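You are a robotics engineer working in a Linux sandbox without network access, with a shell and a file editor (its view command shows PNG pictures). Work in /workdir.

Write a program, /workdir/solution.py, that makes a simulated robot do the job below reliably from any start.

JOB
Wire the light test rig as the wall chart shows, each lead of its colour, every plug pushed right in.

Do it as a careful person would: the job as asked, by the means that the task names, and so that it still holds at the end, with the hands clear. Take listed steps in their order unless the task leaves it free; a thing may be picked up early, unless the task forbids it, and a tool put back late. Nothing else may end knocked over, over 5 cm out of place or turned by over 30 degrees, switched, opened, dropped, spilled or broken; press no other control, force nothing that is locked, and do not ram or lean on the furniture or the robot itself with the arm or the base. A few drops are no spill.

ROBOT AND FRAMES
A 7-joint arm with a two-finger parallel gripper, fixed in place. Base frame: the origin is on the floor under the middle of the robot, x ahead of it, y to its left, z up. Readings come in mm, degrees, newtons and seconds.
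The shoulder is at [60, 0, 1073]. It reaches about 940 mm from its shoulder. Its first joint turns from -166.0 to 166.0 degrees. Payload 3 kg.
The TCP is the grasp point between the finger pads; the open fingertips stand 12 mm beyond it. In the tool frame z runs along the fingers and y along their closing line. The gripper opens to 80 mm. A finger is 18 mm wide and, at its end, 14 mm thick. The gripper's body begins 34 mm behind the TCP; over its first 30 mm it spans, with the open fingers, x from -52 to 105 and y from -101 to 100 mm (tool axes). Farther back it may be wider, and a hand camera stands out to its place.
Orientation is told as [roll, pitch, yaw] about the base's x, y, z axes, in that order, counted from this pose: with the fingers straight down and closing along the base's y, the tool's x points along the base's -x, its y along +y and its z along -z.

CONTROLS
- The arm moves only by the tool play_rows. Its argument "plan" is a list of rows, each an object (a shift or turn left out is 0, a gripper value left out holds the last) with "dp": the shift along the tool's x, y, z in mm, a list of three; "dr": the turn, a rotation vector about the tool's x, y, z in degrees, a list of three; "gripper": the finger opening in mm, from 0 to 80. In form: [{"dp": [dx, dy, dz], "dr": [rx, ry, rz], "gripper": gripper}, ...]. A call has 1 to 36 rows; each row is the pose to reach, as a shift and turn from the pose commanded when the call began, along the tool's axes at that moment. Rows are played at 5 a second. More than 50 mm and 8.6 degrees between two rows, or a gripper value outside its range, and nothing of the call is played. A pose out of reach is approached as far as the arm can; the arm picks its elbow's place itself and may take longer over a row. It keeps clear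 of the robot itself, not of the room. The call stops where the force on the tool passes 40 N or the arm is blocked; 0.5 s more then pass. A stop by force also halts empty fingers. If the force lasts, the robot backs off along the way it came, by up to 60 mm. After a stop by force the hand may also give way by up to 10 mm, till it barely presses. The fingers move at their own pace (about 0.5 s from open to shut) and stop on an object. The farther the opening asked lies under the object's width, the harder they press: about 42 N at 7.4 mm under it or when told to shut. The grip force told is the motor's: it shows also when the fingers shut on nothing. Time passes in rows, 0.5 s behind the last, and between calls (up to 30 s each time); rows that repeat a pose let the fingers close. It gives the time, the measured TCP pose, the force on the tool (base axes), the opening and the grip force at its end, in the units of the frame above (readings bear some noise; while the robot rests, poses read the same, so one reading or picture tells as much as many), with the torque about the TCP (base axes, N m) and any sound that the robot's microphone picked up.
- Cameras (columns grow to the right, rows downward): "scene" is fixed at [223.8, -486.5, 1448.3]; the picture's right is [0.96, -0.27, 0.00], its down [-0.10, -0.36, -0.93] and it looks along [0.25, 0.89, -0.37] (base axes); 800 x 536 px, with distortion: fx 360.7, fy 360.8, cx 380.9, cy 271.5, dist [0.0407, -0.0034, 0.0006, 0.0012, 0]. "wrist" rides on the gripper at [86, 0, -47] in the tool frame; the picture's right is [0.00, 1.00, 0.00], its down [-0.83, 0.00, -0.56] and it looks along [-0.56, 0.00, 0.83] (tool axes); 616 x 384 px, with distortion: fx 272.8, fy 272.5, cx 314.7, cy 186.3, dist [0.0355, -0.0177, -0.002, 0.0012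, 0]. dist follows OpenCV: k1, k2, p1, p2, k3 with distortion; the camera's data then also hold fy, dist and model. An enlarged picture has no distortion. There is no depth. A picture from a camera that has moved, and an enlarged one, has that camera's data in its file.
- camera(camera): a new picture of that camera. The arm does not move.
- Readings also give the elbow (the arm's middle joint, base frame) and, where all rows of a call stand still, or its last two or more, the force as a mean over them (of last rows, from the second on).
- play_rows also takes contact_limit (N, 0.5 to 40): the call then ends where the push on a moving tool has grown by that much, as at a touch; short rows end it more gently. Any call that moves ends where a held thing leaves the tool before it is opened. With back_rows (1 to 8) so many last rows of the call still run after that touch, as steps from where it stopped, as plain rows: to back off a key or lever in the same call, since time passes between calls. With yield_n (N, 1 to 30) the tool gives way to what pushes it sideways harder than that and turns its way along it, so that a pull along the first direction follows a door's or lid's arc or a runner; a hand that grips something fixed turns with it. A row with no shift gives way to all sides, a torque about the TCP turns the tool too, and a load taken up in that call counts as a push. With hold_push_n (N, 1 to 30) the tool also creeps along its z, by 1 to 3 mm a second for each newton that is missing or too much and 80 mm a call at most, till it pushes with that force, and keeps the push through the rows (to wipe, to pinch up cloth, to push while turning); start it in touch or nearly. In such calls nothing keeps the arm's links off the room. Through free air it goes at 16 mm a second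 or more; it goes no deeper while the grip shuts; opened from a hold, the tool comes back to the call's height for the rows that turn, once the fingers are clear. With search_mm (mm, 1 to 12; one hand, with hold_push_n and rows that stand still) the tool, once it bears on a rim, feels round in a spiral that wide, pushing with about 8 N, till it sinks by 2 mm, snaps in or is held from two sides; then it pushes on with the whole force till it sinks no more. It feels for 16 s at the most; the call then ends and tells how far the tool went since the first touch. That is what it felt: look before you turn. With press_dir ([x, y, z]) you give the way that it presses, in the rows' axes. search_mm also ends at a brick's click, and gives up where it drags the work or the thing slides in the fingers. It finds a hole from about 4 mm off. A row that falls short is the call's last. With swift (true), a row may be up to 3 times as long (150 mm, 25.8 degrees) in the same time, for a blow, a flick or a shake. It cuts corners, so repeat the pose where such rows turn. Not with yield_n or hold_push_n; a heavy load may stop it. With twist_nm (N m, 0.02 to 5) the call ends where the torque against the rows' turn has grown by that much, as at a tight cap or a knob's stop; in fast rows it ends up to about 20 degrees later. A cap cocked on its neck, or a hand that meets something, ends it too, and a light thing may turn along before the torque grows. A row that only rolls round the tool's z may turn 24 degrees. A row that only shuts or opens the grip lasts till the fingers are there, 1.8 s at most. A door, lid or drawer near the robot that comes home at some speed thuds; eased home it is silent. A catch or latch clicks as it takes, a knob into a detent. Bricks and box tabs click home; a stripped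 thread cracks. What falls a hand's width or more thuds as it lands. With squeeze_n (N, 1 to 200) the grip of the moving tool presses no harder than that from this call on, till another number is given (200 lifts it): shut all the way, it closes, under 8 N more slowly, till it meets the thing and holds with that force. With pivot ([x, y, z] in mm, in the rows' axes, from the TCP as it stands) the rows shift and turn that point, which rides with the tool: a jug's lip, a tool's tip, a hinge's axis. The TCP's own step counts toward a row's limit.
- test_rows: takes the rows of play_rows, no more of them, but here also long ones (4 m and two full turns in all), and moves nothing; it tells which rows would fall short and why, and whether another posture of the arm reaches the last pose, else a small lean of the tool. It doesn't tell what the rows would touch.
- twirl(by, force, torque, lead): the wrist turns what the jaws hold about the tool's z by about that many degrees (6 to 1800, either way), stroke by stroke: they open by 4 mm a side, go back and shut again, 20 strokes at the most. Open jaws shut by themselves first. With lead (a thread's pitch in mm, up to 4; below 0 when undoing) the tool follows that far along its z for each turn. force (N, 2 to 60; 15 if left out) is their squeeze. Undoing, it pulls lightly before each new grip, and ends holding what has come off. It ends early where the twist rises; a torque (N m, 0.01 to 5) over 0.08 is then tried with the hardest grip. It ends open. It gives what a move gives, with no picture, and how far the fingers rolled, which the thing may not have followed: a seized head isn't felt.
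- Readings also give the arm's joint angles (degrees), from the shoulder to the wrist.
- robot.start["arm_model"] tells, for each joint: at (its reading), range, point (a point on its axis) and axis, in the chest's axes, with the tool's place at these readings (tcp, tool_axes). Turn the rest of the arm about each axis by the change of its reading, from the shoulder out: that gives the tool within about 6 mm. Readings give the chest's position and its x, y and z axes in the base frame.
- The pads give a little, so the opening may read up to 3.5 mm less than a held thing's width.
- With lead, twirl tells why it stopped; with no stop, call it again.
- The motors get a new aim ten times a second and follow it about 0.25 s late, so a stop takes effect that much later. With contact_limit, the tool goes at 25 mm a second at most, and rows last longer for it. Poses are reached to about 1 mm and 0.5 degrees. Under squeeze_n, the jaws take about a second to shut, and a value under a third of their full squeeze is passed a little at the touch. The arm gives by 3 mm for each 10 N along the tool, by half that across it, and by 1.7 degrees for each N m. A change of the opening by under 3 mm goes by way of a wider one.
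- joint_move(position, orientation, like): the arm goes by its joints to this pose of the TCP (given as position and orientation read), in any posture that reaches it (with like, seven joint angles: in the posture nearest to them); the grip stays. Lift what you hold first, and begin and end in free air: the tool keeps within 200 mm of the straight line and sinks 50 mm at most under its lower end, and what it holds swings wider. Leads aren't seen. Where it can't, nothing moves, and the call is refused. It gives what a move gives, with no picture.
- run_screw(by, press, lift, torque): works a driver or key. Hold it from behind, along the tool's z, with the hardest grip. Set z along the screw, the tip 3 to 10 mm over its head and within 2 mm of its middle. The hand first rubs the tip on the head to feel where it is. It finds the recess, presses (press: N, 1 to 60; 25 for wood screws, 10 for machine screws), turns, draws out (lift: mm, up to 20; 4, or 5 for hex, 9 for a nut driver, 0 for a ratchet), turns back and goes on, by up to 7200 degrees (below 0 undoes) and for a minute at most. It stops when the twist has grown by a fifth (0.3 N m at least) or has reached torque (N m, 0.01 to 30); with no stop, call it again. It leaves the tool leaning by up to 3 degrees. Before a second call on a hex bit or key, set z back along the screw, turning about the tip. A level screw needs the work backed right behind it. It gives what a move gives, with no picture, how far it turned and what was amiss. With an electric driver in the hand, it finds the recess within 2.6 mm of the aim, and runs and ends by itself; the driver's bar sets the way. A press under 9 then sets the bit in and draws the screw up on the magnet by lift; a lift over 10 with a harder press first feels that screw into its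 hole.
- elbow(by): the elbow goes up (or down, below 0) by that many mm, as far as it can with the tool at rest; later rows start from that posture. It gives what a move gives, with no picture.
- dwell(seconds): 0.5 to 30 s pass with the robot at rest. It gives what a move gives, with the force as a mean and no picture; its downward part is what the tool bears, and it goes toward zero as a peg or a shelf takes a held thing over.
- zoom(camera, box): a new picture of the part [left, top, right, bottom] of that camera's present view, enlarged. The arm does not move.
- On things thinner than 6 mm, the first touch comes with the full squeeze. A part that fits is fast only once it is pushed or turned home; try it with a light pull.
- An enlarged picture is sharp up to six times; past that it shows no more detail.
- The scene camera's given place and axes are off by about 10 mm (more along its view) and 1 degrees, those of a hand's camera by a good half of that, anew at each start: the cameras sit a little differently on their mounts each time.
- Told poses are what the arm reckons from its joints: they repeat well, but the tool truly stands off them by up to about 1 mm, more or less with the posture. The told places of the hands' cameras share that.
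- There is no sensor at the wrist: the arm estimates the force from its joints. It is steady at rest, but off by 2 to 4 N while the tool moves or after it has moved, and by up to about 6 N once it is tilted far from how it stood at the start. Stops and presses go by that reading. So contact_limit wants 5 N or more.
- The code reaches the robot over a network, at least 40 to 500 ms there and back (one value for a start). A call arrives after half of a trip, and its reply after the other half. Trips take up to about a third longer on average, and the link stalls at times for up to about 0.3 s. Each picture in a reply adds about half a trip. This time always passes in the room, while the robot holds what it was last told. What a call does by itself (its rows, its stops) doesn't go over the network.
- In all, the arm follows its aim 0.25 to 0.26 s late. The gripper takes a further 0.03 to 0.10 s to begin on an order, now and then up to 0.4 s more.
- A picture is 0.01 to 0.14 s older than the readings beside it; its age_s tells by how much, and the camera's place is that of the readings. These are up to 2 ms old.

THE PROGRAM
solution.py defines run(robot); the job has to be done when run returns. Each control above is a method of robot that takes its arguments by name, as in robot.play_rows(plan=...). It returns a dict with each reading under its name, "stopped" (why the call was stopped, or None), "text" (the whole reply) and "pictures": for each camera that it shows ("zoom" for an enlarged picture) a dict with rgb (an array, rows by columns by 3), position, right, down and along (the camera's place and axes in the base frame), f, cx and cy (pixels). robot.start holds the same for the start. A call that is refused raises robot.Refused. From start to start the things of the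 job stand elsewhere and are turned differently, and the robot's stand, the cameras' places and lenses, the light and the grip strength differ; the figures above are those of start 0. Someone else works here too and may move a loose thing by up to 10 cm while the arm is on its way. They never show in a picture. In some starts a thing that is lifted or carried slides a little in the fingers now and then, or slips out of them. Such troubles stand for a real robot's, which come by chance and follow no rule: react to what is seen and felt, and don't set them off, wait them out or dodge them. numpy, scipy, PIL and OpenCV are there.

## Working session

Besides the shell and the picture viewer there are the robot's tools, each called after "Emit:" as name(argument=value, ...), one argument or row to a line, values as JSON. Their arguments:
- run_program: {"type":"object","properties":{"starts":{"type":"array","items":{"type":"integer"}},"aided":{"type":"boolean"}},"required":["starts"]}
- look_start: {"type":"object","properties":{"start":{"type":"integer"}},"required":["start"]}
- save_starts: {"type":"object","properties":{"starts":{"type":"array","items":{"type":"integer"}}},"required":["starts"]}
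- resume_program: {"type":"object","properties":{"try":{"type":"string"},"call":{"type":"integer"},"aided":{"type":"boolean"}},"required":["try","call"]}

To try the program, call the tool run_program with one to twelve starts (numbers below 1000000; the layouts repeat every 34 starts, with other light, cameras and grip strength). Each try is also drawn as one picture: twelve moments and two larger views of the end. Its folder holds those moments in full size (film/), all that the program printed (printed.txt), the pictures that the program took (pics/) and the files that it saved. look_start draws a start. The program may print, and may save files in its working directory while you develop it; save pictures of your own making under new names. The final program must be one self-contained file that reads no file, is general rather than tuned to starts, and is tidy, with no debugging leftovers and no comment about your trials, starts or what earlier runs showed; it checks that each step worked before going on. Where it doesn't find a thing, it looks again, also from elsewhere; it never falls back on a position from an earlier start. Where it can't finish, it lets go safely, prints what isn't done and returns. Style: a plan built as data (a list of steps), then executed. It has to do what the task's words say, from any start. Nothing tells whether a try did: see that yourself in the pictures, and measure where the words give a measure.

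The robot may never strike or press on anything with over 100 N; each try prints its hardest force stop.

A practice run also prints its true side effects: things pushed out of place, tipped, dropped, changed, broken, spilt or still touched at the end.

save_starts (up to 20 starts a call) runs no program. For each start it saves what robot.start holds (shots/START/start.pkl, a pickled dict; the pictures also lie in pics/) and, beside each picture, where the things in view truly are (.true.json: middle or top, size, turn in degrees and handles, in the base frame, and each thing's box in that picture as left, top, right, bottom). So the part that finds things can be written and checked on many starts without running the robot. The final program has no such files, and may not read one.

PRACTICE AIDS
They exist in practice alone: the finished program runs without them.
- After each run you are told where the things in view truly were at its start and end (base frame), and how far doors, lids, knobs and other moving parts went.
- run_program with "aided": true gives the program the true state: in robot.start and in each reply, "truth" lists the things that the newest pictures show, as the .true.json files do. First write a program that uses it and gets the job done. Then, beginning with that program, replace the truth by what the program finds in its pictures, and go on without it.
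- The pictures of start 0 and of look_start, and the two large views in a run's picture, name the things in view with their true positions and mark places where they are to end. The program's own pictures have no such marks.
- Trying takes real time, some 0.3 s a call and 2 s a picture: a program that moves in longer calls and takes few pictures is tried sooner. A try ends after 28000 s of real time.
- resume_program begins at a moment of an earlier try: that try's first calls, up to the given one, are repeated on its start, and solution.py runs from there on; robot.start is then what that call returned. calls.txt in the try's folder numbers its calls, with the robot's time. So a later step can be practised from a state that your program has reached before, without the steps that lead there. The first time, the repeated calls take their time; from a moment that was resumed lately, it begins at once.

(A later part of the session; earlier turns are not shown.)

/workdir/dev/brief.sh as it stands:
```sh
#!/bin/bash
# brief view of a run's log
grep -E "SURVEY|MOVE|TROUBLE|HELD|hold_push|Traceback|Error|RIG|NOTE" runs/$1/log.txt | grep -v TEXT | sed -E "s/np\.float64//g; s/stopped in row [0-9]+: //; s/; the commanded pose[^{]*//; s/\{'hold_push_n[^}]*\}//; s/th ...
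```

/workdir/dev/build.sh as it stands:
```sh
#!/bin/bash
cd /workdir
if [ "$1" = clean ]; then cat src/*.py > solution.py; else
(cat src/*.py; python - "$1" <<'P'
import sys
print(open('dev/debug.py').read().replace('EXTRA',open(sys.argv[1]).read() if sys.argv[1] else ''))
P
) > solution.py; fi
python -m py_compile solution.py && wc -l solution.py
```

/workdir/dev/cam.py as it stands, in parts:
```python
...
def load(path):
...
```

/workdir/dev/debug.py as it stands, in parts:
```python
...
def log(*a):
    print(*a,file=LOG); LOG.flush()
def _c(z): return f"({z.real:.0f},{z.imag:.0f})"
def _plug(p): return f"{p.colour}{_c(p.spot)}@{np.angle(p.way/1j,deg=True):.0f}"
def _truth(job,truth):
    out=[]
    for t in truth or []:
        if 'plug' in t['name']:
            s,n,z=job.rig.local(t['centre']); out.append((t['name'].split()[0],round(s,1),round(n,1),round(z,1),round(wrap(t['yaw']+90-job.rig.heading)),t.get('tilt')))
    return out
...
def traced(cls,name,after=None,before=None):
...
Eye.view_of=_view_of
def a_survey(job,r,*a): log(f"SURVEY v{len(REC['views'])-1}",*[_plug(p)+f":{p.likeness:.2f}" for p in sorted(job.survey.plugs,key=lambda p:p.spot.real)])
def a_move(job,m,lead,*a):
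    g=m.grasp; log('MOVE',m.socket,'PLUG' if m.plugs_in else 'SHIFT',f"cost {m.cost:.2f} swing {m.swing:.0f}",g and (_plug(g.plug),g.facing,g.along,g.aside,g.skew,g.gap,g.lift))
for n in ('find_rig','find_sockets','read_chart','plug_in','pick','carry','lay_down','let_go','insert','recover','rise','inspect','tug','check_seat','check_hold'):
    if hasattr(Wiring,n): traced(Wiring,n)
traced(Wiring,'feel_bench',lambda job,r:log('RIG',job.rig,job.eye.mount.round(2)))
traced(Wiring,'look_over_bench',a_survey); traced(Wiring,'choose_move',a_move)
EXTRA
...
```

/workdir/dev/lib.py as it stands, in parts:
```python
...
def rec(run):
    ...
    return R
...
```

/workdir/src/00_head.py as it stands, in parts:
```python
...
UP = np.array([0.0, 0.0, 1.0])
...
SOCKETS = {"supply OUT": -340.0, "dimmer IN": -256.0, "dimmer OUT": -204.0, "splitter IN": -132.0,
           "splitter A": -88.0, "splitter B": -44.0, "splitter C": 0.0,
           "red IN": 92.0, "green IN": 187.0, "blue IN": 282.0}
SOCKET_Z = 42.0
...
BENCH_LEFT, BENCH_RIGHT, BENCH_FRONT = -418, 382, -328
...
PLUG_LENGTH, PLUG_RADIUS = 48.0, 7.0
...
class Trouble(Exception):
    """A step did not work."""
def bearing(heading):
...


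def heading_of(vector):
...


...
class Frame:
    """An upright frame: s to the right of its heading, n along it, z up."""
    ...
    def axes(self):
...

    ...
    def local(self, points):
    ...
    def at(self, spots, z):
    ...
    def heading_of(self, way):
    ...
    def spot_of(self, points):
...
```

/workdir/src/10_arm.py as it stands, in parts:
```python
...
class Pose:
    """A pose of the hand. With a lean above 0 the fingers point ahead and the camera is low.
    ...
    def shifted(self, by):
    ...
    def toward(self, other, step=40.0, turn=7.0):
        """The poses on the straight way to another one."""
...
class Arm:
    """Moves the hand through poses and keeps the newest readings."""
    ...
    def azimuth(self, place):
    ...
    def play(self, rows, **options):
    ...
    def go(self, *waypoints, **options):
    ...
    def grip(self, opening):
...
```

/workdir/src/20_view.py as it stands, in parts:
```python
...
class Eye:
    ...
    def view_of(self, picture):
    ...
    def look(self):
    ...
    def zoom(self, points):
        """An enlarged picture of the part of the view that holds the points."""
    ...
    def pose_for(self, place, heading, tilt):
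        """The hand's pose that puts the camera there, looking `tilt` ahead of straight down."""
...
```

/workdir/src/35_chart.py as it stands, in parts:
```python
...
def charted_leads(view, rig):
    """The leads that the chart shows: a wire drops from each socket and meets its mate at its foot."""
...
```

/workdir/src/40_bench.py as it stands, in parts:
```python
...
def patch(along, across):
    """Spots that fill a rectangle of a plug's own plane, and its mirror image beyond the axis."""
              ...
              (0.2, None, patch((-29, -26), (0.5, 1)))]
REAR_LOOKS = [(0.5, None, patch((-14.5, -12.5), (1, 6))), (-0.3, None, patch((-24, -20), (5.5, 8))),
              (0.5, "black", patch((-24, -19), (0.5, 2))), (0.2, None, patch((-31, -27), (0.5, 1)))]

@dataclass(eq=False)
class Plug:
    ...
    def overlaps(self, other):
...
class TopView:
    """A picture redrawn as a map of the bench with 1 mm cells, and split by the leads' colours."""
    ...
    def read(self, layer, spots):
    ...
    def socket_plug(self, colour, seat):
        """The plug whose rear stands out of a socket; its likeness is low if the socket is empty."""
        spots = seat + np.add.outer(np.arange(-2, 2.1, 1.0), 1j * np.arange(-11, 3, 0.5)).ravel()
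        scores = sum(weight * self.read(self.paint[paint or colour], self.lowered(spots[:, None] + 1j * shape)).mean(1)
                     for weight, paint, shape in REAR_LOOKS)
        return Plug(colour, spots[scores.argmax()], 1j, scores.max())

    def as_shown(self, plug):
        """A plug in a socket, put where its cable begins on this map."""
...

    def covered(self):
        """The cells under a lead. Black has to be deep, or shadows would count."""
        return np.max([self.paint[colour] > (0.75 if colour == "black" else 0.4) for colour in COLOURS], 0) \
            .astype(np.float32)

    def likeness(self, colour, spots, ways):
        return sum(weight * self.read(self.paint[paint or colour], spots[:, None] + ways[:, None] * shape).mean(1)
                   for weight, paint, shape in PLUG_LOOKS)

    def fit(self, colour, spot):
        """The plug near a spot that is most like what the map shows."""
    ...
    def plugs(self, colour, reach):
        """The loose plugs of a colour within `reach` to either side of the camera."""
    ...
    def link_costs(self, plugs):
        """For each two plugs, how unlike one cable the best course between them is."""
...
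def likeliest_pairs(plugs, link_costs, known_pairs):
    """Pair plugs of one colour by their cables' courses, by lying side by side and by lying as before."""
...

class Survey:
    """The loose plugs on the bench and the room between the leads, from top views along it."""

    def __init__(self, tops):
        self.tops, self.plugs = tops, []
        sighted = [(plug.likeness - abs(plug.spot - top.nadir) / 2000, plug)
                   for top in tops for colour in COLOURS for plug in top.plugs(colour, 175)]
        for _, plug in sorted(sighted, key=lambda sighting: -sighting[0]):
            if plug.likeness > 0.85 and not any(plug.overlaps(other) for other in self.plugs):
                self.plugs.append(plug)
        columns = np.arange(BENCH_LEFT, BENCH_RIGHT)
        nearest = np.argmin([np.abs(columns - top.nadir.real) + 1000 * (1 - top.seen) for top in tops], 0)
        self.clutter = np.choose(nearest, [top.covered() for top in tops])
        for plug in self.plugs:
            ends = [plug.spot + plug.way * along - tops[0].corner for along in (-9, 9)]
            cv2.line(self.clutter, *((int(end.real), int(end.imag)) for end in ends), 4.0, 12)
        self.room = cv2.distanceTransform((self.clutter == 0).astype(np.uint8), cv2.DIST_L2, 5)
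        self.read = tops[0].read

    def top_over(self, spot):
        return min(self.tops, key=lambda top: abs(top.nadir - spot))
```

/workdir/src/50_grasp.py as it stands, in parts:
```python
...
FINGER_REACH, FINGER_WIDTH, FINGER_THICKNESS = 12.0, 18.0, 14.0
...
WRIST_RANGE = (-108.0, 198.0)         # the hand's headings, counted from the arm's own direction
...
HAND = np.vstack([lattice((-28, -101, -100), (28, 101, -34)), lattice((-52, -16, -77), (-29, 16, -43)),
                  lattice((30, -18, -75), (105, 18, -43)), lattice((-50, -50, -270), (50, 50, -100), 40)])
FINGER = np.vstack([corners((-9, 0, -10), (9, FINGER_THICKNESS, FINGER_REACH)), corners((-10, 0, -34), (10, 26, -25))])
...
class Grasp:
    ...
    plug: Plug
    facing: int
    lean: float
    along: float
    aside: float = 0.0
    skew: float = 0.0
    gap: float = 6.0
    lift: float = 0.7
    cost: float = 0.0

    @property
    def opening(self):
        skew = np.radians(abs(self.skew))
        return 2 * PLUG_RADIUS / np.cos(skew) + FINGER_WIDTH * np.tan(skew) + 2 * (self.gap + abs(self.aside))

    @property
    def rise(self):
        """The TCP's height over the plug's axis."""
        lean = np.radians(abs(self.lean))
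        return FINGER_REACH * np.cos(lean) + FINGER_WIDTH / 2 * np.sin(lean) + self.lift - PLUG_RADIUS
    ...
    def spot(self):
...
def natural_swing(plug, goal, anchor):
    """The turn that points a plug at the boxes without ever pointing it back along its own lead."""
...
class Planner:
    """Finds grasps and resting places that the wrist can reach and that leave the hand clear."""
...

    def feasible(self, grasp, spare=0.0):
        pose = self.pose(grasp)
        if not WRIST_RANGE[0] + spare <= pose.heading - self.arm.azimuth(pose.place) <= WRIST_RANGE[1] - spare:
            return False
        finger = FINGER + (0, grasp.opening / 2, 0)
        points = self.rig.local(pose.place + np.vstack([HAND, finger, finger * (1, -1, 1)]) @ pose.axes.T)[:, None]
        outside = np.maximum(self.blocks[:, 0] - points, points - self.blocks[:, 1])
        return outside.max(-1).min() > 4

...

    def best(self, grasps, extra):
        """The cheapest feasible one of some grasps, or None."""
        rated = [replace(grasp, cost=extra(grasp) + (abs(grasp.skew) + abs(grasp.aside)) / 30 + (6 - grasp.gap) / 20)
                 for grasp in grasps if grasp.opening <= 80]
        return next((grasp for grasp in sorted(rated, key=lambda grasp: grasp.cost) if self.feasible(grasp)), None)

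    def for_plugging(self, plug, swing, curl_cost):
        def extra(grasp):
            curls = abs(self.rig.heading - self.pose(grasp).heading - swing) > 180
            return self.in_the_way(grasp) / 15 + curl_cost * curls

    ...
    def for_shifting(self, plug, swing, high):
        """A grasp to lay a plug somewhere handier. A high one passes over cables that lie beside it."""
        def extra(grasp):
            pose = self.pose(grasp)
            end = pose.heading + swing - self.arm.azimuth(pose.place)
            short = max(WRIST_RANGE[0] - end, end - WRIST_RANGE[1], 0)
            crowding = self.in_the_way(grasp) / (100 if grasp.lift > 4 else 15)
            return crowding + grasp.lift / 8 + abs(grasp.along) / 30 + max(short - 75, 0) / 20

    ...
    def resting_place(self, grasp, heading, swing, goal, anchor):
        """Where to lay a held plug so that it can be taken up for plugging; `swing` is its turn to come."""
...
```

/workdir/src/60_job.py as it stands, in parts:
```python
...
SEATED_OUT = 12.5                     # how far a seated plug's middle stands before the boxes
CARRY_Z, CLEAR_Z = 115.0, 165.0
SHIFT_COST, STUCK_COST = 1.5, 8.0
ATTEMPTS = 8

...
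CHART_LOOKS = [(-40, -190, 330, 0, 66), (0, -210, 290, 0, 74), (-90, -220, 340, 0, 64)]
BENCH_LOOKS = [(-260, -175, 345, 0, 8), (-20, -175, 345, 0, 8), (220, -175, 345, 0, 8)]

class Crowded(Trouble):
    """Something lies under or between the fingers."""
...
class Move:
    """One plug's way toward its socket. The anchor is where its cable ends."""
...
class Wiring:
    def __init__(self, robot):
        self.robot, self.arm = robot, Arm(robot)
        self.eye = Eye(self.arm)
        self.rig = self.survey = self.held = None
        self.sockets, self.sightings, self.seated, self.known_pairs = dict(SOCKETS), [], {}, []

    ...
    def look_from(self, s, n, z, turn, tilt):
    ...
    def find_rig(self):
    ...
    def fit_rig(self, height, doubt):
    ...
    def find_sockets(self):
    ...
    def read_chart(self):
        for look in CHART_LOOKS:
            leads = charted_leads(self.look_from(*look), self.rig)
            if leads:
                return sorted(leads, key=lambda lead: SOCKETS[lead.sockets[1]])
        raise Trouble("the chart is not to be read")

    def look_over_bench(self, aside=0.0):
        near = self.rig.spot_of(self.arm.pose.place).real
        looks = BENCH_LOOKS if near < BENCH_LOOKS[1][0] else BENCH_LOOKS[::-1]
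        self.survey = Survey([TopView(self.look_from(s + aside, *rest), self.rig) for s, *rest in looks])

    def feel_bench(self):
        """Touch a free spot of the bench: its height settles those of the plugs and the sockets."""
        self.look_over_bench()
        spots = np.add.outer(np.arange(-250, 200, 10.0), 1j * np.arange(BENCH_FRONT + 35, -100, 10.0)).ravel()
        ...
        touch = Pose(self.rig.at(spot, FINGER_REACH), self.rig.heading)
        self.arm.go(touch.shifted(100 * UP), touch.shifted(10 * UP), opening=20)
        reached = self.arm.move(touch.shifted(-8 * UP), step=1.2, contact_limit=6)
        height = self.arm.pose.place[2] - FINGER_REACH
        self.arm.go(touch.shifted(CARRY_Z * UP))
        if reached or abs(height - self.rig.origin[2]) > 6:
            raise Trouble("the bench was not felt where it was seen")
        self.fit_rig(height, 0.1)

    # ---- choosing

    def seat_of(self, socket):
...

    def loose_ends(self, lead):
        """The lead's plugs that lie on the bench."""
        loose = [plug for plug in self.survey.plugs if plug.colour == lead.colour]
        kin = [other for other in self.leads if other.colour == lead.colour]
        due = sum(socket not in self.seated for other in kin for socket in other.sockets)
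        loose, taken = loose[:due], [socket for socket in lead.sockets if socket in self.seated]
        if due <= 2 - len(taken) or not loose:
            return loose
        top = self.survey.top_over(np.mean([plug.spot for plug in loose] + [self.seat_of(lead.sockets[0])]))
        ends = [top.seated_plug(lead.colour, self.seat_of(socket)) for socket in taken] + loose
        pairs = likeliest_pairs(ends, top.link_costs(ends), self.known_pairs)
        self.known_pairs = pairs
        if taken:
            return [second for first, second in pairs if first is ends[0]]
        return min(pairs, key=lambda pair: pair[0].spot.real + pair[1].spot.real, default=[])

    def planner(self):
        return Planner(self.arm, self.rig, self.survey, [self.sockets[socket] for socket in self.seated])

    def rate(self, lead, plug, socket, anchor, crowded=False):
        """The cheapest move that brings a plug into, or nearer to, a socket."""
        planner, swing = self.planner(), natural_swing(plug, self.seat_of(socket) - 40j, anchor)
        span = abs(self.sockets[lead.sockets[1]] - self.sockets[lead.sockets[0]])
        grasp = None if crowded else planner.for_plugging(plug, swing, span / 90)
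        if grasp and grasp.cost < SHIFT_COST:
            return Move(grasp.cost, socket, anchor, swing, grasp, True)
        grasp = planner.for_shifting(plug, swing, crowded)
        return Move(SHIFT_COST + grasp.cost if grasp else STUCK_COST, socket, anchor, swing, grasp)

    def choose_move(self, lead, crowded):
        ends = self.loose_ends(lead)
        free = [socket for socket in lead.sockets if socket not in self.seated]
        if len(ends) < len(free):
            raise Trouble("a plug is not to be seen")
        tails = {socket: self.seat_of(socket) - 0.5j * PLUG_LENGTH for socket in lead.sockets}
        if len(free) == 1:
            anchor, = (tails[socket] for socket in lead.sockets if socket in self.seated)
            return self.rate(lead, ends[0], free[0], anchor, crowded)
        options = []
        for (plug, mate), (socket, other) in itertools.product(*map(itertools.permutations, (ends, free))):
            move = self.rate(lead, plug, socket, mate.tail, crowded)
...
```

```bash
cd /workdir; python - <<'E'
p='/workdir/src/40_bench.py'; s=open(p).read()
i=s.index('REAR_LOOKS'); j=s.index('@dataclass(eq=False)')
s=s[:i]+'''REAR_LOOKS = [(0.5, None, patch((-14.5, -12), (4, 6))), (-0.4, None, patch((-20.5, -18), (5, 7))),
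              (0.5, "black", patch((-23, -18), (0.5, 2))), (0.2, None, patch((-30, -27), (0.5, 1)))]


'''+s[j:]
s=s.replace("np.arange(-11, 3, 0.5)","np.arange(-11, 5, 0.5)")
i=s.index('    def covered('); j=s.index('    def likeness(')
s=s[:i]+s[j:]
i=s.index('class Survey:')
s=s[:i]+'''class Survey:
    """The plugs in the sockets and on the bench, and the room between the leads, from top views."""

    def __init__(self, tops, seats):
        self.tops, self.read = tops, tops[0].read
        found = {socket: self.top_over(spot).socket_plug(colour, spot) for socket, (colour, spot) in seats.items()}
        self.inserted = {socket: plug for socket, plug in found.items() if plug.likeness > 0.6}
        sighted = [(plug.likeness - abs(plug.spot - top.nadir) / 2000, plug)
                   for top in tops for colour in COLOURS for plug in top.plugs(colour, 175)
                   if not any(plug.overlaps(top.as_shown(other)) for other in self.inserted.values())]
        self.loose = []
        for _, plug in sorted(sighted, key=lambda sighting: -sighting[0]):
            if plug.likeness > 0.85 and not any(plug.overlaps(other) for other in self.loose):
                self.loose.append(plug)
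        columns = np.arange(BENCH_LEFT, BENCH_RIGHT)
        nearest = np.argmin([np.abs(columns - top.nadir.real) + 1000 * (1 - top.seen) for top in tops], 0)
        self.cover = {colour: np.choose(nearest, [top.paint[colour] > least for top in tops]).astype(np.float32)
                      for colour, least in zip(COLOURS, (0.4, 0.4, 0.4, 0.75))}
        self.clutter = np.max(list(self.cover.values()), 0)
        for plug in self.loose:
            ends = [plug.spot + plug.way * along - tops[0].corner for along in (-8, 8)]
            cv2.line(self.clutter, *((round(end.real), round(end.imag)) for end in ends), 4.0, 11)
        self.room = cv2.distanceTransform((self.clutter == 0).astype(np.uint8), cv2.DIST_L2, 5)

    def top_over(self, spot):
        return min(self.tops, key=lambda top: abs(top.nadir - spot))

    def foreign(self, plug, spots):
        """How much of other things than the plug itself lies at some spots."""
        own = (spots - plug.spot) / plug.way
        on_plug = (np.abs(own.imag) < np.interp(own.real, (-30, -18, 17, 17.1), (6, 10, 10, 4), left=0)) \\
            & (own.real < PLUG_LENGTH / 2 + 2)
        across = sum(self.read(self.cover[colour], spots[on_plug]).sum()
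                     for colour in COLOURS if colour not in (plug.colour, "black"))
        return across + self.read(self.clutter, spots[~on_plug]).sum()


'''
open(p,'w').write(s)

p='/workdir/src/50_grasp.py'; s=open(p).read()
i=s.index('    def feasible('); j=s.index('    def best(')
s=s[:i]+'''    def clear(self, pose, opening):
        finger = FINGER + (0, opening / 2, 0)
        points = self.rig.local(pose.place + np.vstack([HAND, finger, finger * (1, -1, 1)]) @ pose.axes.T)[:, None]
        return np.maximum(self.blocks[:, 0] - points, points - self.blocks[:, 1]).max(-1).min() > 4

    def feasible(self, grasp, spare=0.0):
        pose = self.pose(grasp)
        winding = pose.heading - self.arm.azimuth(pose.place)
        return WRIST_RANGE[0] + spare <= winding <= WRIST_RANGE[1] - spare and self.clear(pose, grasp.opening)

    def in_the_way(self, grasp):
        """The area of other things that the fingers would land on or sweep up."""
        reach = grasp.opening / 2 + FINGER_THICKNESS + 2
        zone = np.add.outer(np.arange(-12, 13, 1.5), 1j * np.arange(-reach, reach, 1.5))
        return 1.5 ** 2 * self.survey.foreign(grasp.plug, grasp.spot + grasp.way * zone)

    def way_out(self, grasp):
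        """The shift that draws a plug's tip from under a cable before it is lifted."""
        zone = np.add.outer(np.arange(12, 30.0), 1j * np.arange(-13, 14.0))
        if self.survey.foreign(grasp.plug, grasp.plug.spot + grasp.plug.way * zone) < 10:
            return np.zeros(3)
        back = -bearing(self.rig.heading_of(grasp.plug.way))
        return back * next((far for far in (30, 20, 10) if self.clear(self.pose(grasp).shifted(far * back), 14)), 0)

'''+s[j:]
s=s.replace("return self.in_the_way(grasp) / 15 + curl_cost * curls","return self.in_the_way(grasp) / 7 + curl_cost * curls")
s=s.replace("(100 if grasp.lift > 4 else 15)","(60 if grasp.lift > 4 else 7)")
open(p,'w').write(s)

p='/workdir/src/60_job.py'; s=open(p).read()
s=s.replace("[(-260, -175, 345, 0, 8), (-20, -175, 345, 0, 8), (220, -175, 345, 0, 8)]","[(-260, -178, 365, 0, 12), (-20, -178, 365, 0, 12), (220, -178, 365, 0, 12)]")
s=s.replace("CARRY_Z, CLEAR_Z = 115.0, 165.0","CARRY_HEIGHTS, CLEAR_Z = (50.0, 75.0, 115.0), 165.0")
s=s.replace("touch.shifted(CARRY_Z * UP)","touch.shifted(100 * UP)")
s=s.replace("ATTEMPTS = 8","MOVES_PER_LEAD, ROUNDS = 9, 3")
s=s.replace('''    cost: float
    socket: str
''','''    cost: float
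    plug: Plug
    socket: str
''')
s=s.replace('''self.sockets, self.sightings, self.seated, self.known_pairs = dict(SOCKETS), [], {}, []''','''self.sockets, self.sightings, self.leads, self.known_pairs = dict(SOCKETS), [], [], []
        self.seated, self.fresh = set(), False''')
s=s.replace('''            leads = charted_leads(self.look_from(*look), self.rig)
            if leads:
                return sorted(leads, key=lambda lead: SOCKETS[lead.sockets[1]])
''','''            self.leads = sorted(charted_leads(self.look_from(*look), self.rig),
                                key=lambda lead: SOCKETS[lead.sockets[1]])
            if self.leads:
                return
''')
s=s.replace('''        self.survey = Survey([TopView(self.look_from(s + aside, *rest), self.rig) for s, *rest in looks])
''','''        seats = {socket: (lead.colour, self.seat_of(socket))
                 for lead in self.leads for socket in lead.sockets if socket in self.seated}
        self.survey = Survey([TopView(self.look_from(s + aside, *rest), self.rig) for s, *rest in looks], seats)
        self.seated, self.fresh = set(self.survey.inserted), True
''')
s=s.replace('''        self.fit_rig(height, 0.1)
''','''        self.fit_rig(height, 0.1)
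        self.fresh = False
''')
i=s.index('    def loose_ends(')
s=s[:i]+'''    def loose_ends(self, lead):
        """The lead's plugs that lie on the bench."""
        unfinished = [other for other in self.leads
                      if other.colour == lead.colour and not self.seated.issuperset(other.sockets)]
        taken = [socket for other in unfinished for socket in other.sockets if socket in self.seated]
        loose = [plug for plug in self.survey.loose if plug.colour == lead.colour][:2 * len(unfinished) - len(taken)]
        if len(unfinished) == 1 or not loose:
            return loose
        top = self.survey.top_over(np.mean([plug.spot for plug in loose] + [self.seat_of(lead.sockets[0])]))
        fixed = {socket: top.as_shown(self.survey.inserted[socket]) for socket in taken}
        ends = [*fixed.values(), *loose]
        self.known_pairs = likeliest_pairs(ends, top.link_costs(ends), self.known_pairs)
        for socket in self.seated.intersection(lead.sockets):
            return [mate for plug, mate in self.known_pairs if plug is fixed[socket] and mate in loose]
        return min((pair for pair in self.known_pairs if pair[0] in loose),
                   key=lambda pair: pair[0].spot.real + pair[1].spot.real, default=[])

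    def planner(self, survey=None):
        return Planner(self.arm, self.rig, survey or self.survey, [self.sockets[socket] for socket in self.seated])

    def rate(self, planner, lead, plug, socket, anchor, crowded=False):
        """The cheapest move that brings a plug into, or nearer to, a socket."""
        swing = natural_swing(plug, self.seat_of(socket) - 40j, anchor)
        span = abs(self.sockets[lead.sockets[1]] - self.sockets[lead.sockets[0]])
        grasp = None if crowded else planner.for_plugging(plug, swing, 1 + span / 100)
        if grasp and grasp.cost < SHIFT_COST:
            return Move(grasp.cost, plug, socket, anchor, swing, grasp, True)
        grasp = planner.for_shifting(plug, swing, crowded)
        return Move(SHIFT_COST + grasp.cost if grasp else STUCK_COST, plug, socket, anchor, swing, grasp)

    def choose_move(self, lead, crowded):
        planner, ends = self.planner(), self.loose_ends(lead)
        free = [socket for socket in lead.sockets if socket not in self.seated]
        if len(ends) < len(free):
            raise Trouble("a plug is not to be seen")
        tails = {socket: self.seat_of(socket) - 0.5j * PLUG_LENGTH for socket in lead.sockets}
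        if len(free) == 1:
            anchor, = (tails[socket] for socket in lead.sockets if socket in self.seated)
            return self.rate(planner, lead, ends[0], free[0], anchor, crowded)
        options = []
        for (plug, mate), (socket, other) in itertools.product(*map(itertools.permutations, (ends, free))):
            move = self.rate(planner, lead, plug, socket, mate.tail, crowded)
            stretch = abs(mate.tail - tails[socket])
            later = 0.6 if stretch > 350 else self.rate(planner, lead, mate, other, tails[socket]).cost
            options.append((move.cost + 0.8 * later + stretch / 2000, move))
        return min(options, key=lambda option: option[0])[1]

    def look_closer(self, lead, move, crowded):
        """Look at the plug from right above, with the wrist already wound, and settle the move."""
        plug, heading = move.plug, self.planner().pose(move.grasp).heading
        self.arm.go(self.eye.pose_for(self.rig.at(plug.spot - 18 * move.grasp.way, 225), heading, 26), opening=70)
        top = TopView(self.eye.look(), self.rig)
        seen = top.fit(plug.colour, plug.spot)
        if seen.likeness < 0.85 or abs(seen.spot - plug.spot) > 12 or abs(seen.way - plug.way) > 0.4:
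            raise Trouble("the plug no longer lies where it was seen")
        planner = self.planner(Survey([top], {}))
        return planner, self.rate(planner, lead, seen, move.socket, move.anchor, crowded)

    # ---- handling

    def rise(self):
        """Take the hand up from whatever it is near."""
        _, n, z = self.rig.local(self.arm.pose.place)
        if z < CLEAR_Z:
            back = -self.rig.axes[1] * np.clip(n + 50, 0, 30)
            self.arm.go(self.arm.pose.shifted(back + 45 * UP), self.arm.pose.shifted(back + (CLEAR_Z - z) * UP))

    def pick(self, planner, grasp):
        pose = planner.pose(grasp)
        self.arm.go(pose.shifted(130 * UP), pose.shifted(24 * UP), opening=grasp.opening, step=30)
        self.arm.move(pose, step=3, contact_limit=7)
        if self.arm.pose.place[2] > pose.place[2] + 1.8:
            raise Crowded("a finger came down on something")
        if not 11 < self.arm.grip(0) < 14.2:
            self.arm.grip(grasp.opening)
            raise Crowded("the fingers did not close on the plug alone")
        self.held = grasp
        out = planner.way_out(grasp) + 2 * UP
        self.arm.go(pose.shifted(2 * UP), pose.shifted(out), pose.shifted(out + 30 * UP), step=12)

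    def carry(self, goal):
        """Turn the held plug over the open bench, as low as is clear, and bring it over a pose."""
        start, planner = self.arm.pose, self.planner()
        here, there = (self.rig.spot_of(pose.place) for pose in (start, goal))
        middle = complex((here + there).real / 2, min((here + there).imag / 2, -170))
        for height in CARRY_HEIGHTS:
            way = [Pose(self.rig.at(here, height), start.heading, start.lean),
                   Pose(self.rig.at(middle, height), start.heading + 0.7 * (goal.heading - start.heading), goal.lean),
                   replace(goal, place=self.rig.at(there, max(height, self.rig.local(goal.place)[2])))]
            if all(planner.clear(pose, 14) for a, b in zip(way, way[1:]) for pose in a.toward(b, 15, 8)):
                break
        self.arm.go(*way, step=25)
        if self.arm.width < 11:
            raise Trouble("the plug slipped in the fingers")

    def lay_down(self, move):
        planner, grasp = self.planner(), self.held
        swing = move.swing - (self.arm.pose.heading - planner.pose(grasp).heading) - grasp.skew
        laid = planner.resting_place(grasp, self.arm.pose.heading, swing, self.seat_of(move.socket), move.anchor)
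        pose = planner.pose(laid or grasp)
        self.carry(pose)
        self.arm.go(pose.shifted(20 * UP), step=25)
        self.arm.move(pose.shifted(0.5 * UP), step=3, contact_limit=7)
        self.let_go()

    def let_go(self):
        self.arm.grip(2 * PLUG_RADIUS + 10)
        self.held = None
        self.rise()

    def insert(self, socket):
        grasp, inward = self.held, self.rig.axes[1]
        home = Pose(self.rig.at(self.seat_of(socket) + 1j * grasp.along, SOCKET_Z + grasp.rise),
                    self.rig.heading, grasp.lean)
        self.carry(home.shifted(-65 * inward + 25 * UP))
        self.arm.go(home.shifted(-35 * inward + 20 * UP), home.shifted(-22 * inward), step=15)
        self.arm.move(home.shifted(4 * inward), step=2.5, contact_limit=6)
        reply = self.arm.play([{}] * 10, hold_push_n=20, search_mm=5, press_dir=(self.arm.axes.T @ inward).tolist())
        if "snap" not in reply.get("heard", "") and (home.place - self.arm.pose.place) @ inward > 2:
            self.arm.go(home.shifted(-45 * inward), step=10)
            raise Trouble("the plug did not go in")
        self.seated.add(socket)
        self.let_go()

    def wire(self, lead):
        """Move the lead's plugs until both are seen in their sockets."""
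        trouble = None
        for count in range(MOVES_PER_LEAD):
            move, crowded = None, isinstance(trouble, Crowded)
            try:
                if not self.fresh:
                    self.look_over_bench(aside=(35, 0, -35)[count % 3] if trouble else 0)
                if self.seated.issuperset(lead.sockets):
                    return
                self.fresh = False
                move = self.choose_move(lead, crowded)
                if move.grasp:
                    planner, move = self.look_closer(lead, move, crowded)
                if not move.grasp:
                    raise Trouble("the hand has no room at the plug")
                self.pick(planner, move.grasp)
                self.insert(move.socket) if move.plugs_in else self.lay_down(move)
                trouble = None
            except Trouble as error:
                trouble = error
                print(f"{lead}: {error}; looking again")
                self.recover(move)

    def recover(self, move):
        if self.held and self.arm.width > 2:
            try:
                return self.lay_down(move)
            except Trouble:
                pass
        self.let_go() if self.held else self.rise()


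def run(robot):
    job = Wiring(robot)
    job.find_rig()
    job.find_sockets()
    job.read_chart()
    job.feel_bench()
    for lead in job.leads * ROUNDS:
        job.wire(lead)
    print("not done:", [str(lead) for lead in job.leads if not job.seated.issuperset(lead.sockets)])
    return job
'''
open(p,'w').write(s)

p='/workdir/dev/debug.py'; s=open(p).read()
s=s.replace("job.survey.plugs,key=lambda p:p.spot.real)])","job.survey.loose,key=lambda p:p.spot.real)],'| IN',*[f\"{k[:3]}{k[-2:]}:{p.likeness:.1f},{p.spot.imag+12.5:.0f}\" for k,p in job.survey.inserted.items()])")
s=s.replace("'plug_in','pick'","'wire','pick'")
s=s.replace("traced(Wiring,'choose_move',a_move)","traced(Wiring,'choose_move',a_move); traced(Wiring,'look_closer',lambda job,r,*a:(LOG.write(f'  v{len(REC[\"views\"])-1} '),a_move(job,r[1],None)))")
s=s.replace("return f\"{p.colour}{_c","return f\"{p.colour[0] if p.colour!='black' else 'k'}{_c")
s=s.replace("out.append((t['name'].split()[0],round(s,1),round(n,1),round(z,1),","out.append((t['name'].split()[0],round(float(s),1),round(float(n),1),round(float(z),1),")
open(p,'w').write(s)
E
cat > dev/extra1.py <<'E'
_mv=Arm.move
def _move(self,*w,**k):
    job=CTX['job']
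    if CTX['stack'][-1:]==['insert'] and k.get('contact_limit'):
        job.eye.view_of(job.robot.zoom(camera='wrist',box=[234,284,394,384])['pictures']['zoom'])
        tcp=job.rig.local(self.pose.place)
        log(f'   HELD v{len(REC["views"])-1}',[(t[4:],np.round(np.array(t[1:4])-tcp,1).tolist()) for t in _truth(job,job.robot.truth) if np.linalg.norm(np.array(t[1:4])-tcp)<25])
    return _mv(self,*w,**k)
Arm.move=_move
E
sed -i 's/hold_push|Traceback/hold_push|heard|Traceback/' dev/brief.sh
dev/build.sh dev/extra1.py; cat > dev/t9.py <<'E'
exec(open('dev/lib.py').read())
class R: pass
r=rec('008_start1'); rb=R(); rb.start=pickle.load(open('shots/1/start.pkl','rb'))
job=Wiring(rb); job.rig=Frame(*r['rig']); job.leads=sorted(charted_leads(r['views'][7]['v'],job.rig),key=lambda l:SOCKETS[l.sockets[1]])
for i,seated,li in ((13,[],0),(18,['dimmer IN'],0),(23,['dimmer IN','supply OUT'],1),(28,['supply OUT','splitter IN'],0),(28,['supply OUT','splitter IN'],1)):
    job.seated=set(seated); job.known_pairs=[]
    job.survey=Survey([TopView(x['v'],job.rig) for x in r['views'][i-2:i+1]],{k:('black',job.seat_of(k)) for k in seated})
    print(i,{k:(round(float(p.likeness),2),p.spot.imag) for k,p in job.survey.inserted.items()},[np.round(p.spot) for p in job.loose_ends(job.leads[li])])
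    m=job.choose_move(job.leads[li],False); print(m.socket,m.cost,m.plugs_in,m.grasp, job.planner().way_out(m.grasp))
E
python dev/t9.py | sed 's/np.complex128//g;s/np.float64//g' | cut -c1-330
```

```text
1099 solution.py
13 {} [(-295-241j), (-347-243j)]
dimmer IN 0.0 True Grasp(plug=Plug(colour='black', spot=(-346.5000761524218-243.49127379678137j), way=(0.017452406437283328-0.9998476951563913j), likeness=np.float32(1.4425668)), facing=1, lean=16.0, along=-6.0, aside=0, skew=0, gap=6, lift=0.7, cost=(0.0)) [0. 0. 0.]
18 {'dimmer IN': (1.08, (-10.5))} [(-272-246j)]
supply OUT 0.0 True Grasp(plug=Plug(colour='black', spot=(-271.8177423523441-246.0166330251954j), way=(-0.2079116908177592-0.9781476007338056j), likeness=np.float32(1.4409227)), facing=1, lean=16.0, along=-6.0, aside=0, skew=0, gap=6, lift=0.7, cost=(0.0)) [0. 0. 0.]
23 {'dimmer IN': (1.12, (-11.0)), 'supply OUT': (1.12, (-11.5))} [(-194-156j), (-248-143j)]
splitter IN 2.8047814 False Grasp(plug=Plug(colour='black', spot=(-248.49248096254496-142.8704544553256j), way=(-0.5150380749100547-0.857167300702112j), likeness=np.float32(1.1382325)), facing=1, lean=0.0, along=-7, aside=0, skew=0, gap=5.0, lift=4.3, cost=np.float32(1.3047814)) [0. 0. 0.]
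28 {'supply OUT': (1.0, (-12.0)), 'splitter IN': (0.75, (-14.5))} [(-115-81j)]
dimmer IN 2.8732712 False Grasp(plug=Plug(colour='black', spot=(-114.53403854514428-81.14118852090044j), way=(0.19080899537654433-0.981627183447664j), likeness=np.float32(1.2423989)), facing=-1, lean=0.0, along=7, aside=0, skew=0, gap=5.0, lift=4.3, cost=np.float32(1.3732712)) [ 9.81  1.93 -0.  ]
28 {'supply OUT': (1.0, (-12.0)), 'splitter IN': (0.75, (-14.5))} [(-216-173j)]
dimmer OUT 0.0 True Grasp(plug=Plug(colour='black', spot=(-215.83430926803143-172.80991536764336j), way=(-0.9902680687415703+0.13917310096006577j), likeness=np.float32(1.3349735)), facing=1, lean=16.0, along=-6.0, aside=0, skew=0, gap=6, lift=0.7, cost=(0.0)) [0. 0. 0.]
```

```bash
cd /workdir && ls && wc -l src/*.py dev/*.py dev/*.sh && cat src/00_head.py src/10_arm.py src/20_view.py
```

```text
__pycache__
dev
pics
runs
shots
solution.py
src
start0
tmp
   88 src/00_head.py
   96 src/10_arm.py
   99 src/20_view.py
   84 src/30_rig.py
   41 src/35_chart.py
  182 src/40_bench.py
  151 src/50_grasp.py
  284 src/60_job.py
   31 dev/base.py
   26 dev/cam.py
   64 dev/debug.py
   20 dev/ex1.py
   20 dev/ex2.py
   41 dev/ex3.py
   22 dev/ex4.py
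    9 dev/extra1.py
   18 dev/kin.py
   29 dev/lib.py
   10 dev/mont.py
    5 dev/sv.py
    6 dev/t1.py
    7 dev/t10.py
    9 dev/t11.py
   19 dev/t2.py
   22 dev/t3.py
   18 dev/t4.py
   16 dev/t5.py
   10 dev/t6.py
   13 dev/t7.py
    4 dev/t8.py
    9 dev/t9.py
    3 dev/brief.sh
    9 dev/build.sh
 1465 total
"""Wire the light test rig as its wall chart shows.

Lengths are in mm and angles in degrees. The rig frame has s along the row of boxes (to the
right), n toward the wall (0 at the boxes' fronts) and z up from the bench. A heading is the way
that a plug's tip, or the hand camera's view, points when seen from above.
"""
import itertools
from dataclasses import dataclass, replace

import cv2
import numpy as np
from scipy import ndimage, optimize
from scipy.spatial.transform import Rotation

UP = np.array([0.0, 0.0, 1.0])
COLOURS = ("red", "green", "blue", "black")

# The rig's build: places of the sockets along s, and the spans of its boxes.
SOCKETS = {"supply OUT": -340.0, "dimmer IN": -256.0, "dimmer OUT": -204.0, "splitter IN": -132.0,
           "splitter A": -88.0, "splitter B": -44.0, "splitter C": 0.0,
           "red IN": 92.0, "green IN": 187.0, "blue IN": 282.0}
SOCKET_Z = 42.0
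BOX_DEPTH, WALL = 80.0, 120.0
BENCH_LEFT, BENCH_RIGHT, BENCH_FRONT = -418, 382, -328
USUAL_BENCH_HEIGHT = 740.0
PLUG_LENGTH, PLUG_RADIUS = 48.0, 7.0
CABLE_STEP = 5.0


class Trouble(Exception):
    """A step did not work."""


def bearing(heading):
    return np.array([np.cos(np.radians(heading)), np.sin(np.radians(heading)), 0.0])


def heading_of(vector):
    return float(np.degrees(np.arctan2(vector[1], vector[0])))


def wrap(angle):
    return (angle + 180.0) % 360.0 - 180.0


def unit(vector):
    return vector / np.linalg.norm(vector, axis=-1, keepdims=True)


def disc(radius):
    reach = int(np.ceil(radius))
    y, x = np.mgrid[-reach:reach + 1, -reach:reach + 1]
    return (np.hypot(x, y) <= radius).astype(np.uint8)


def corners(low, high):
    return np.array(list(itertools.product(*zip(low, high))), float)


@dataclass
class Frame:
    """An upright frame: s to the right of its heading, n along it, z up."""
    origin: np.ndarray
    heading: float

    @property
    def axes(self):
        return np.array([bearing(self.heading - 90), bearing(self.heading), UP])

    def world(self, s, n, z):
        return self.origin + np.stack(np.broadcast_arrays(s, n, z), -1) @ self.axes

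    def local(self, points):
        return (np.asarray(points) - self.origin) @ self.axes.T

    def at(self, spots, z):
        return self.world(np.real(spots), np.imag(spots), z)

    def heading_of(self, way):
        return self.heading + float(np.angle(way / 1j, deg=True))

    def way_of(self, heading):
        return 1j * np.exp(1j * np.radians(heading - self.heading))

    def spot_of(self, points):
        return self.local(points) @ (1, 1j, 0)


# ---------------------------------------------------------------- the arm

TOOL_DOWN = np.diag([-1.0, 1.0, -1.0])


@dataclass
class Pose:
    """A pose of the hand. With a lean above 0 the fingers point ahead and the camera is low.

    The heading is not wrapped, so that the difference of two poses tells which way to turn.
    """
    place: np.ndarray
    heading: float
    lean: float = 0.0

    @property
    def axes(self):
        return Rotation.from_euler("ZY", [self.heading, -self.lean], degrees=True).as_matrix() @ TOOL_DOWN

    def shifted(self, by):
        return Pose(self.place + by, self.heading, self.lean)

    def toward(self, other, step=40.0, turn=7.0):
        """The poses on the straight way to another one."""
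        shift, swing, tilt = other.place - self.place, other.heading - self.heading, other.lean - self.lean
        count = int(np.ceil(max(np.linalg.norm(shift) / step, np.hypot(swing, tilt) / turn, 1)))
        return [Pose(self.place + shift * t, self.heading + swing * t, self.lean + tilt * t)
                for t in np.arange(1, count + 1) / count]


class Arm:
    """Moves the hand through poses and keeps the newest readings."""

    def __init__(self, robot):
        self.robot = robot
        model = robot.start["arm_model"]
        self.shoulder = np.array(robot.start["chest position"]) + model["point"][0]
        self.joint_range = np.array(model["range"])
        self.take(robot.start)

    def take(self, reply):
        self.reply = reply
        self.joints = np.array(reply["joint angles"], float)
        self.width = float(reply["gripper_width"])
        self.force = np.array(reply.get("mean force", reply["ft_force"]), float)
        self.axes = Rotation.from_euler("xyz", reply["orientation"], degrees=True).as_matrix() @ TOOL_DOWN
        place, ahead = np.array(reply["position"], float), heading_of(self.axes[:, 1]) - 90
        wound = self.azimuth(place) - self.joints[4] * np.cos(np.radians(self.joints[5])) - self.joints[6]
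        lean = np.degrees(np.arctan2(self.axes[:, 2] @ bearing(ahead), -self.axes[2, 2]))
        self.pose = Pose(place, wound + wrap(ahead - wound), float(lean))
        return reply

    def azimuth(self, place):
        return heading_of(place - self.shoulder)

    def rows(self, poses):
        return [{"dp": (self.axes.T @ (pose.place - self.pose.place)).tolist(),
                 "dr": Rotation.from_matrix(self.axes.T @ pose.axes).as_rotvec(degrees=True).tolist()}
                for pose in poses]

    def play(self, rows, **options):
        return self.take(self.robot.play_rows(plan=rows, **options))

    def move(self, *waypoints, opening=None, step=40.0, turn=7.0, **options):
        """Go through the waypoints and settle; tells whether the last one was reached."""
        poses = []
        for before, after in zip((self.pose,) + waypoints, waypoints):
            poses += before.toward(after, step, turn)
        while poses:
            swing = np.cumsum(np.abs(np.diff([self.pose.heading] + [pose.heading for pose in poses])))
            count = min(34, int(np.sum(swing < 165)))
            part, poses = poses[:count], poses[count:]
            rows = self.rows(part if poses else part + part[-1:] * 2)
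            if opening is not None:
                rows[0]["gripper"] = opening
            stopped = self.play(rows, **options)["stopped"]
            if stopped or np.linalg.norm(self.pose.place - part[-1].place) > 4 \
                    or abs(self.pose.heading - part[-1].heading) > 2.5:
                return False
        return True

    def go(self, *waypoints, **options):
        if not self.move(*waypoints, **options):
            raise Trouble("the hand did not get where it was sent")

    def grip(self, opening):
        self.play([{"gripper": opening}] * 4)
        return self.width

    def raise_elbow(self):
        """Bring an elbow that has swung aside back over the arm."""
        aside = (np.array(self.reply["elbow"]) - self.shoulder) @ bearing(self.azimuth(self.pose.place) + 90)
        if abs(aside) > 70:
            self.take(self.robot.elbow(by=200))


# ---------------------------------------------------------------- pictures

class View:
    """A picture with its camera. `mount` corrects the camera's told place and axes."""

    def __init__(self, picture, mount=None, hand=None):
        self.rgb, self.hand = np.asarray(picture["rgb"]), hand
        self.told_place = np.array(picture["position"], float)
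        self.told_axes = Rotation.from_matrix([picture["right"], picture["down"], picture["along"]]).as_matrix()
        self.focal = np.array([picture["f"], picture.get("fy", picture["f"])], float)
        self.centre = np.array([picture["cx"], picture["cy"]], float)
        self.distortion = np.array(picture.get("dist", np.zeros(5)), float)
        self.correct(np.zeros(6) if mount is None else mount)

    def correct(self, mount):
        self.place = self.told_place + mount[:3] @ self.told_axes
        self.axes = Rotation.from_rotvec(mount[3:], degrees=True).as_matrix() @ self.told_axes

    def pixel(self, points):
        seen = (np.asarray(points, float) - self.place) @ self.axes.T
        x, y = np.moveaxis(np.clip(seen[..., :2] / np.maximum(seen[..., 2:], 1.0), -1.8, 1.8), -1, 0)
        k1, k2, p1, p2, k3 = self.distortion
        r = x * x + y * y
        gain = 1 + r * (k1 + r * (k2 + r * k3))
        bent = np.stack([x * gain + 2 * p1 * x * y + p2 * (r + 2 * x * x),
                         y * gain + 2 * p2 * x * y + p1 * (r + 2 * y * y)], -1)
        return bent * self.focal + self.centre

    def ray(self, pixels):
        bent = (np.asarray(pixels, float) - self.centre) / self.focal
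        flat = cv2.undistortPoints(bent.reshape(-1, 1, 2), np.eye(3), self.distortion).reshape(bent.shape)
        return unit(np.concatenate([flat, np.ones_like(flat[..., :1])], -1) @ self.axes)

    def at_height(self, pixels, height):
        ray = self.ray(pixels)
        return self.place + ray * ((height - self.place[2]) / ray[..., 2:])

    def sample(self, points, image=None):
        """The picture's values at a 2-D grid of points."""
        pixels = self.pixel(points).astype(np.float32)
        return cv2.remap(self.rgb if image is None else image, pixels[..., 0], pixels[..., 1], cv2.INTER_LINEAR)

    def outline(self, *solids):
        """A mask of the pixels that convex solids, given by their corners, cover."""
        mask = np.zeros(self.rgb.shape[:2], np.uint8)
        for solid in solids:
            cv2.fillConvexPoly(mask, cv2.convexHull(np.round(self.pixel(solid)).astype(np.int32)), 1)
        return mask

    def unhidden(self):
        """A mask of the pixels that the fingers leave free."""
        place, axes, width = self.hand
        finger = np.vstack([corners((-12, width / 2 - 3, -6), (12, width / 2 + 18, 16)),
                            corners((-13, width / 2 - 3, -45), (13, width / 2 + 32, -30))])
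        mask = 1 - self.outline(*(place + finger * (1, side, 1) @ axes.T for side in (1, -1)))
        mask[[0, 1, -2, -1]] = mask[:, [0, 1, -2, -1]] = 0
        return mask


class Eye:
    """The hand camera."""

    def __init__(self, arm):
        self.arm, self.mount = arm, np.zeros(6)
        self.lens = arm.robot.start["pictures"]["wrist"]
        view = View(self.lens)
        self.seat = arm.axes.T @ (view.place - arm.pose.place), view.axes @ arm.axes

    def view_of(self, picture):
        return View(picture, self.mount, (self.arm.pose.place, self.arm.axes, self.arm.width))

    def look(self):
        return self.view_of(self.arm.robot.camera(camera="wrist")["pictures"]["wrist"])

    def zoom(self, points):
        """An enlarged picture of the part of the view that holds the points."""
        right, down, along = self.seat[1] @ self.arm.axes.T
        place = self.arm.pose.place + self.arm.axes @ self.seat[0]
        now = self.view_of({**self.lens, "position": place, "right": right, "down": down, "along": along})
        size, pixels = np.array(now.rgb.shape[1::-1]), now.pixel(points)
        span = size * np.clip(np.max(np.ptp(pixels, axis=0) / size), 1 / 6, 1)
        low = np.clip((pixels.min(0) + pixels.max(0) - span) / 2, 0, size - span)
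        box = [int(value) for value in (*low, *(low + span))]
        return self.view_of(self.arm.robot.zoom(camera="wrist", box=box)["pictures"]["zoom"])

    def pose_for(self, place, heading, tilt):
        """The hand's pose that puts the camera there, looking `tilt` ahead of straight down."""
        along = self.seat[1][2]
        pose = Pose(place, heading, tilt - np.degrees(np.arctan2(-along[0], along[2])))
        return pose.shifted(-pose.axes @ self.seat[0])


def tints(rgb):
    """How purely red, green and blue each pixel is."""
    rgb = rgb.astype(np.float32)
    return np.stack([(rgb[..., i] - np.maximum(rgb[..., i - 1], rgb[..., i - 2])) / (rgb[..., i] + 15)
                     for i in range(3)], -1)
```

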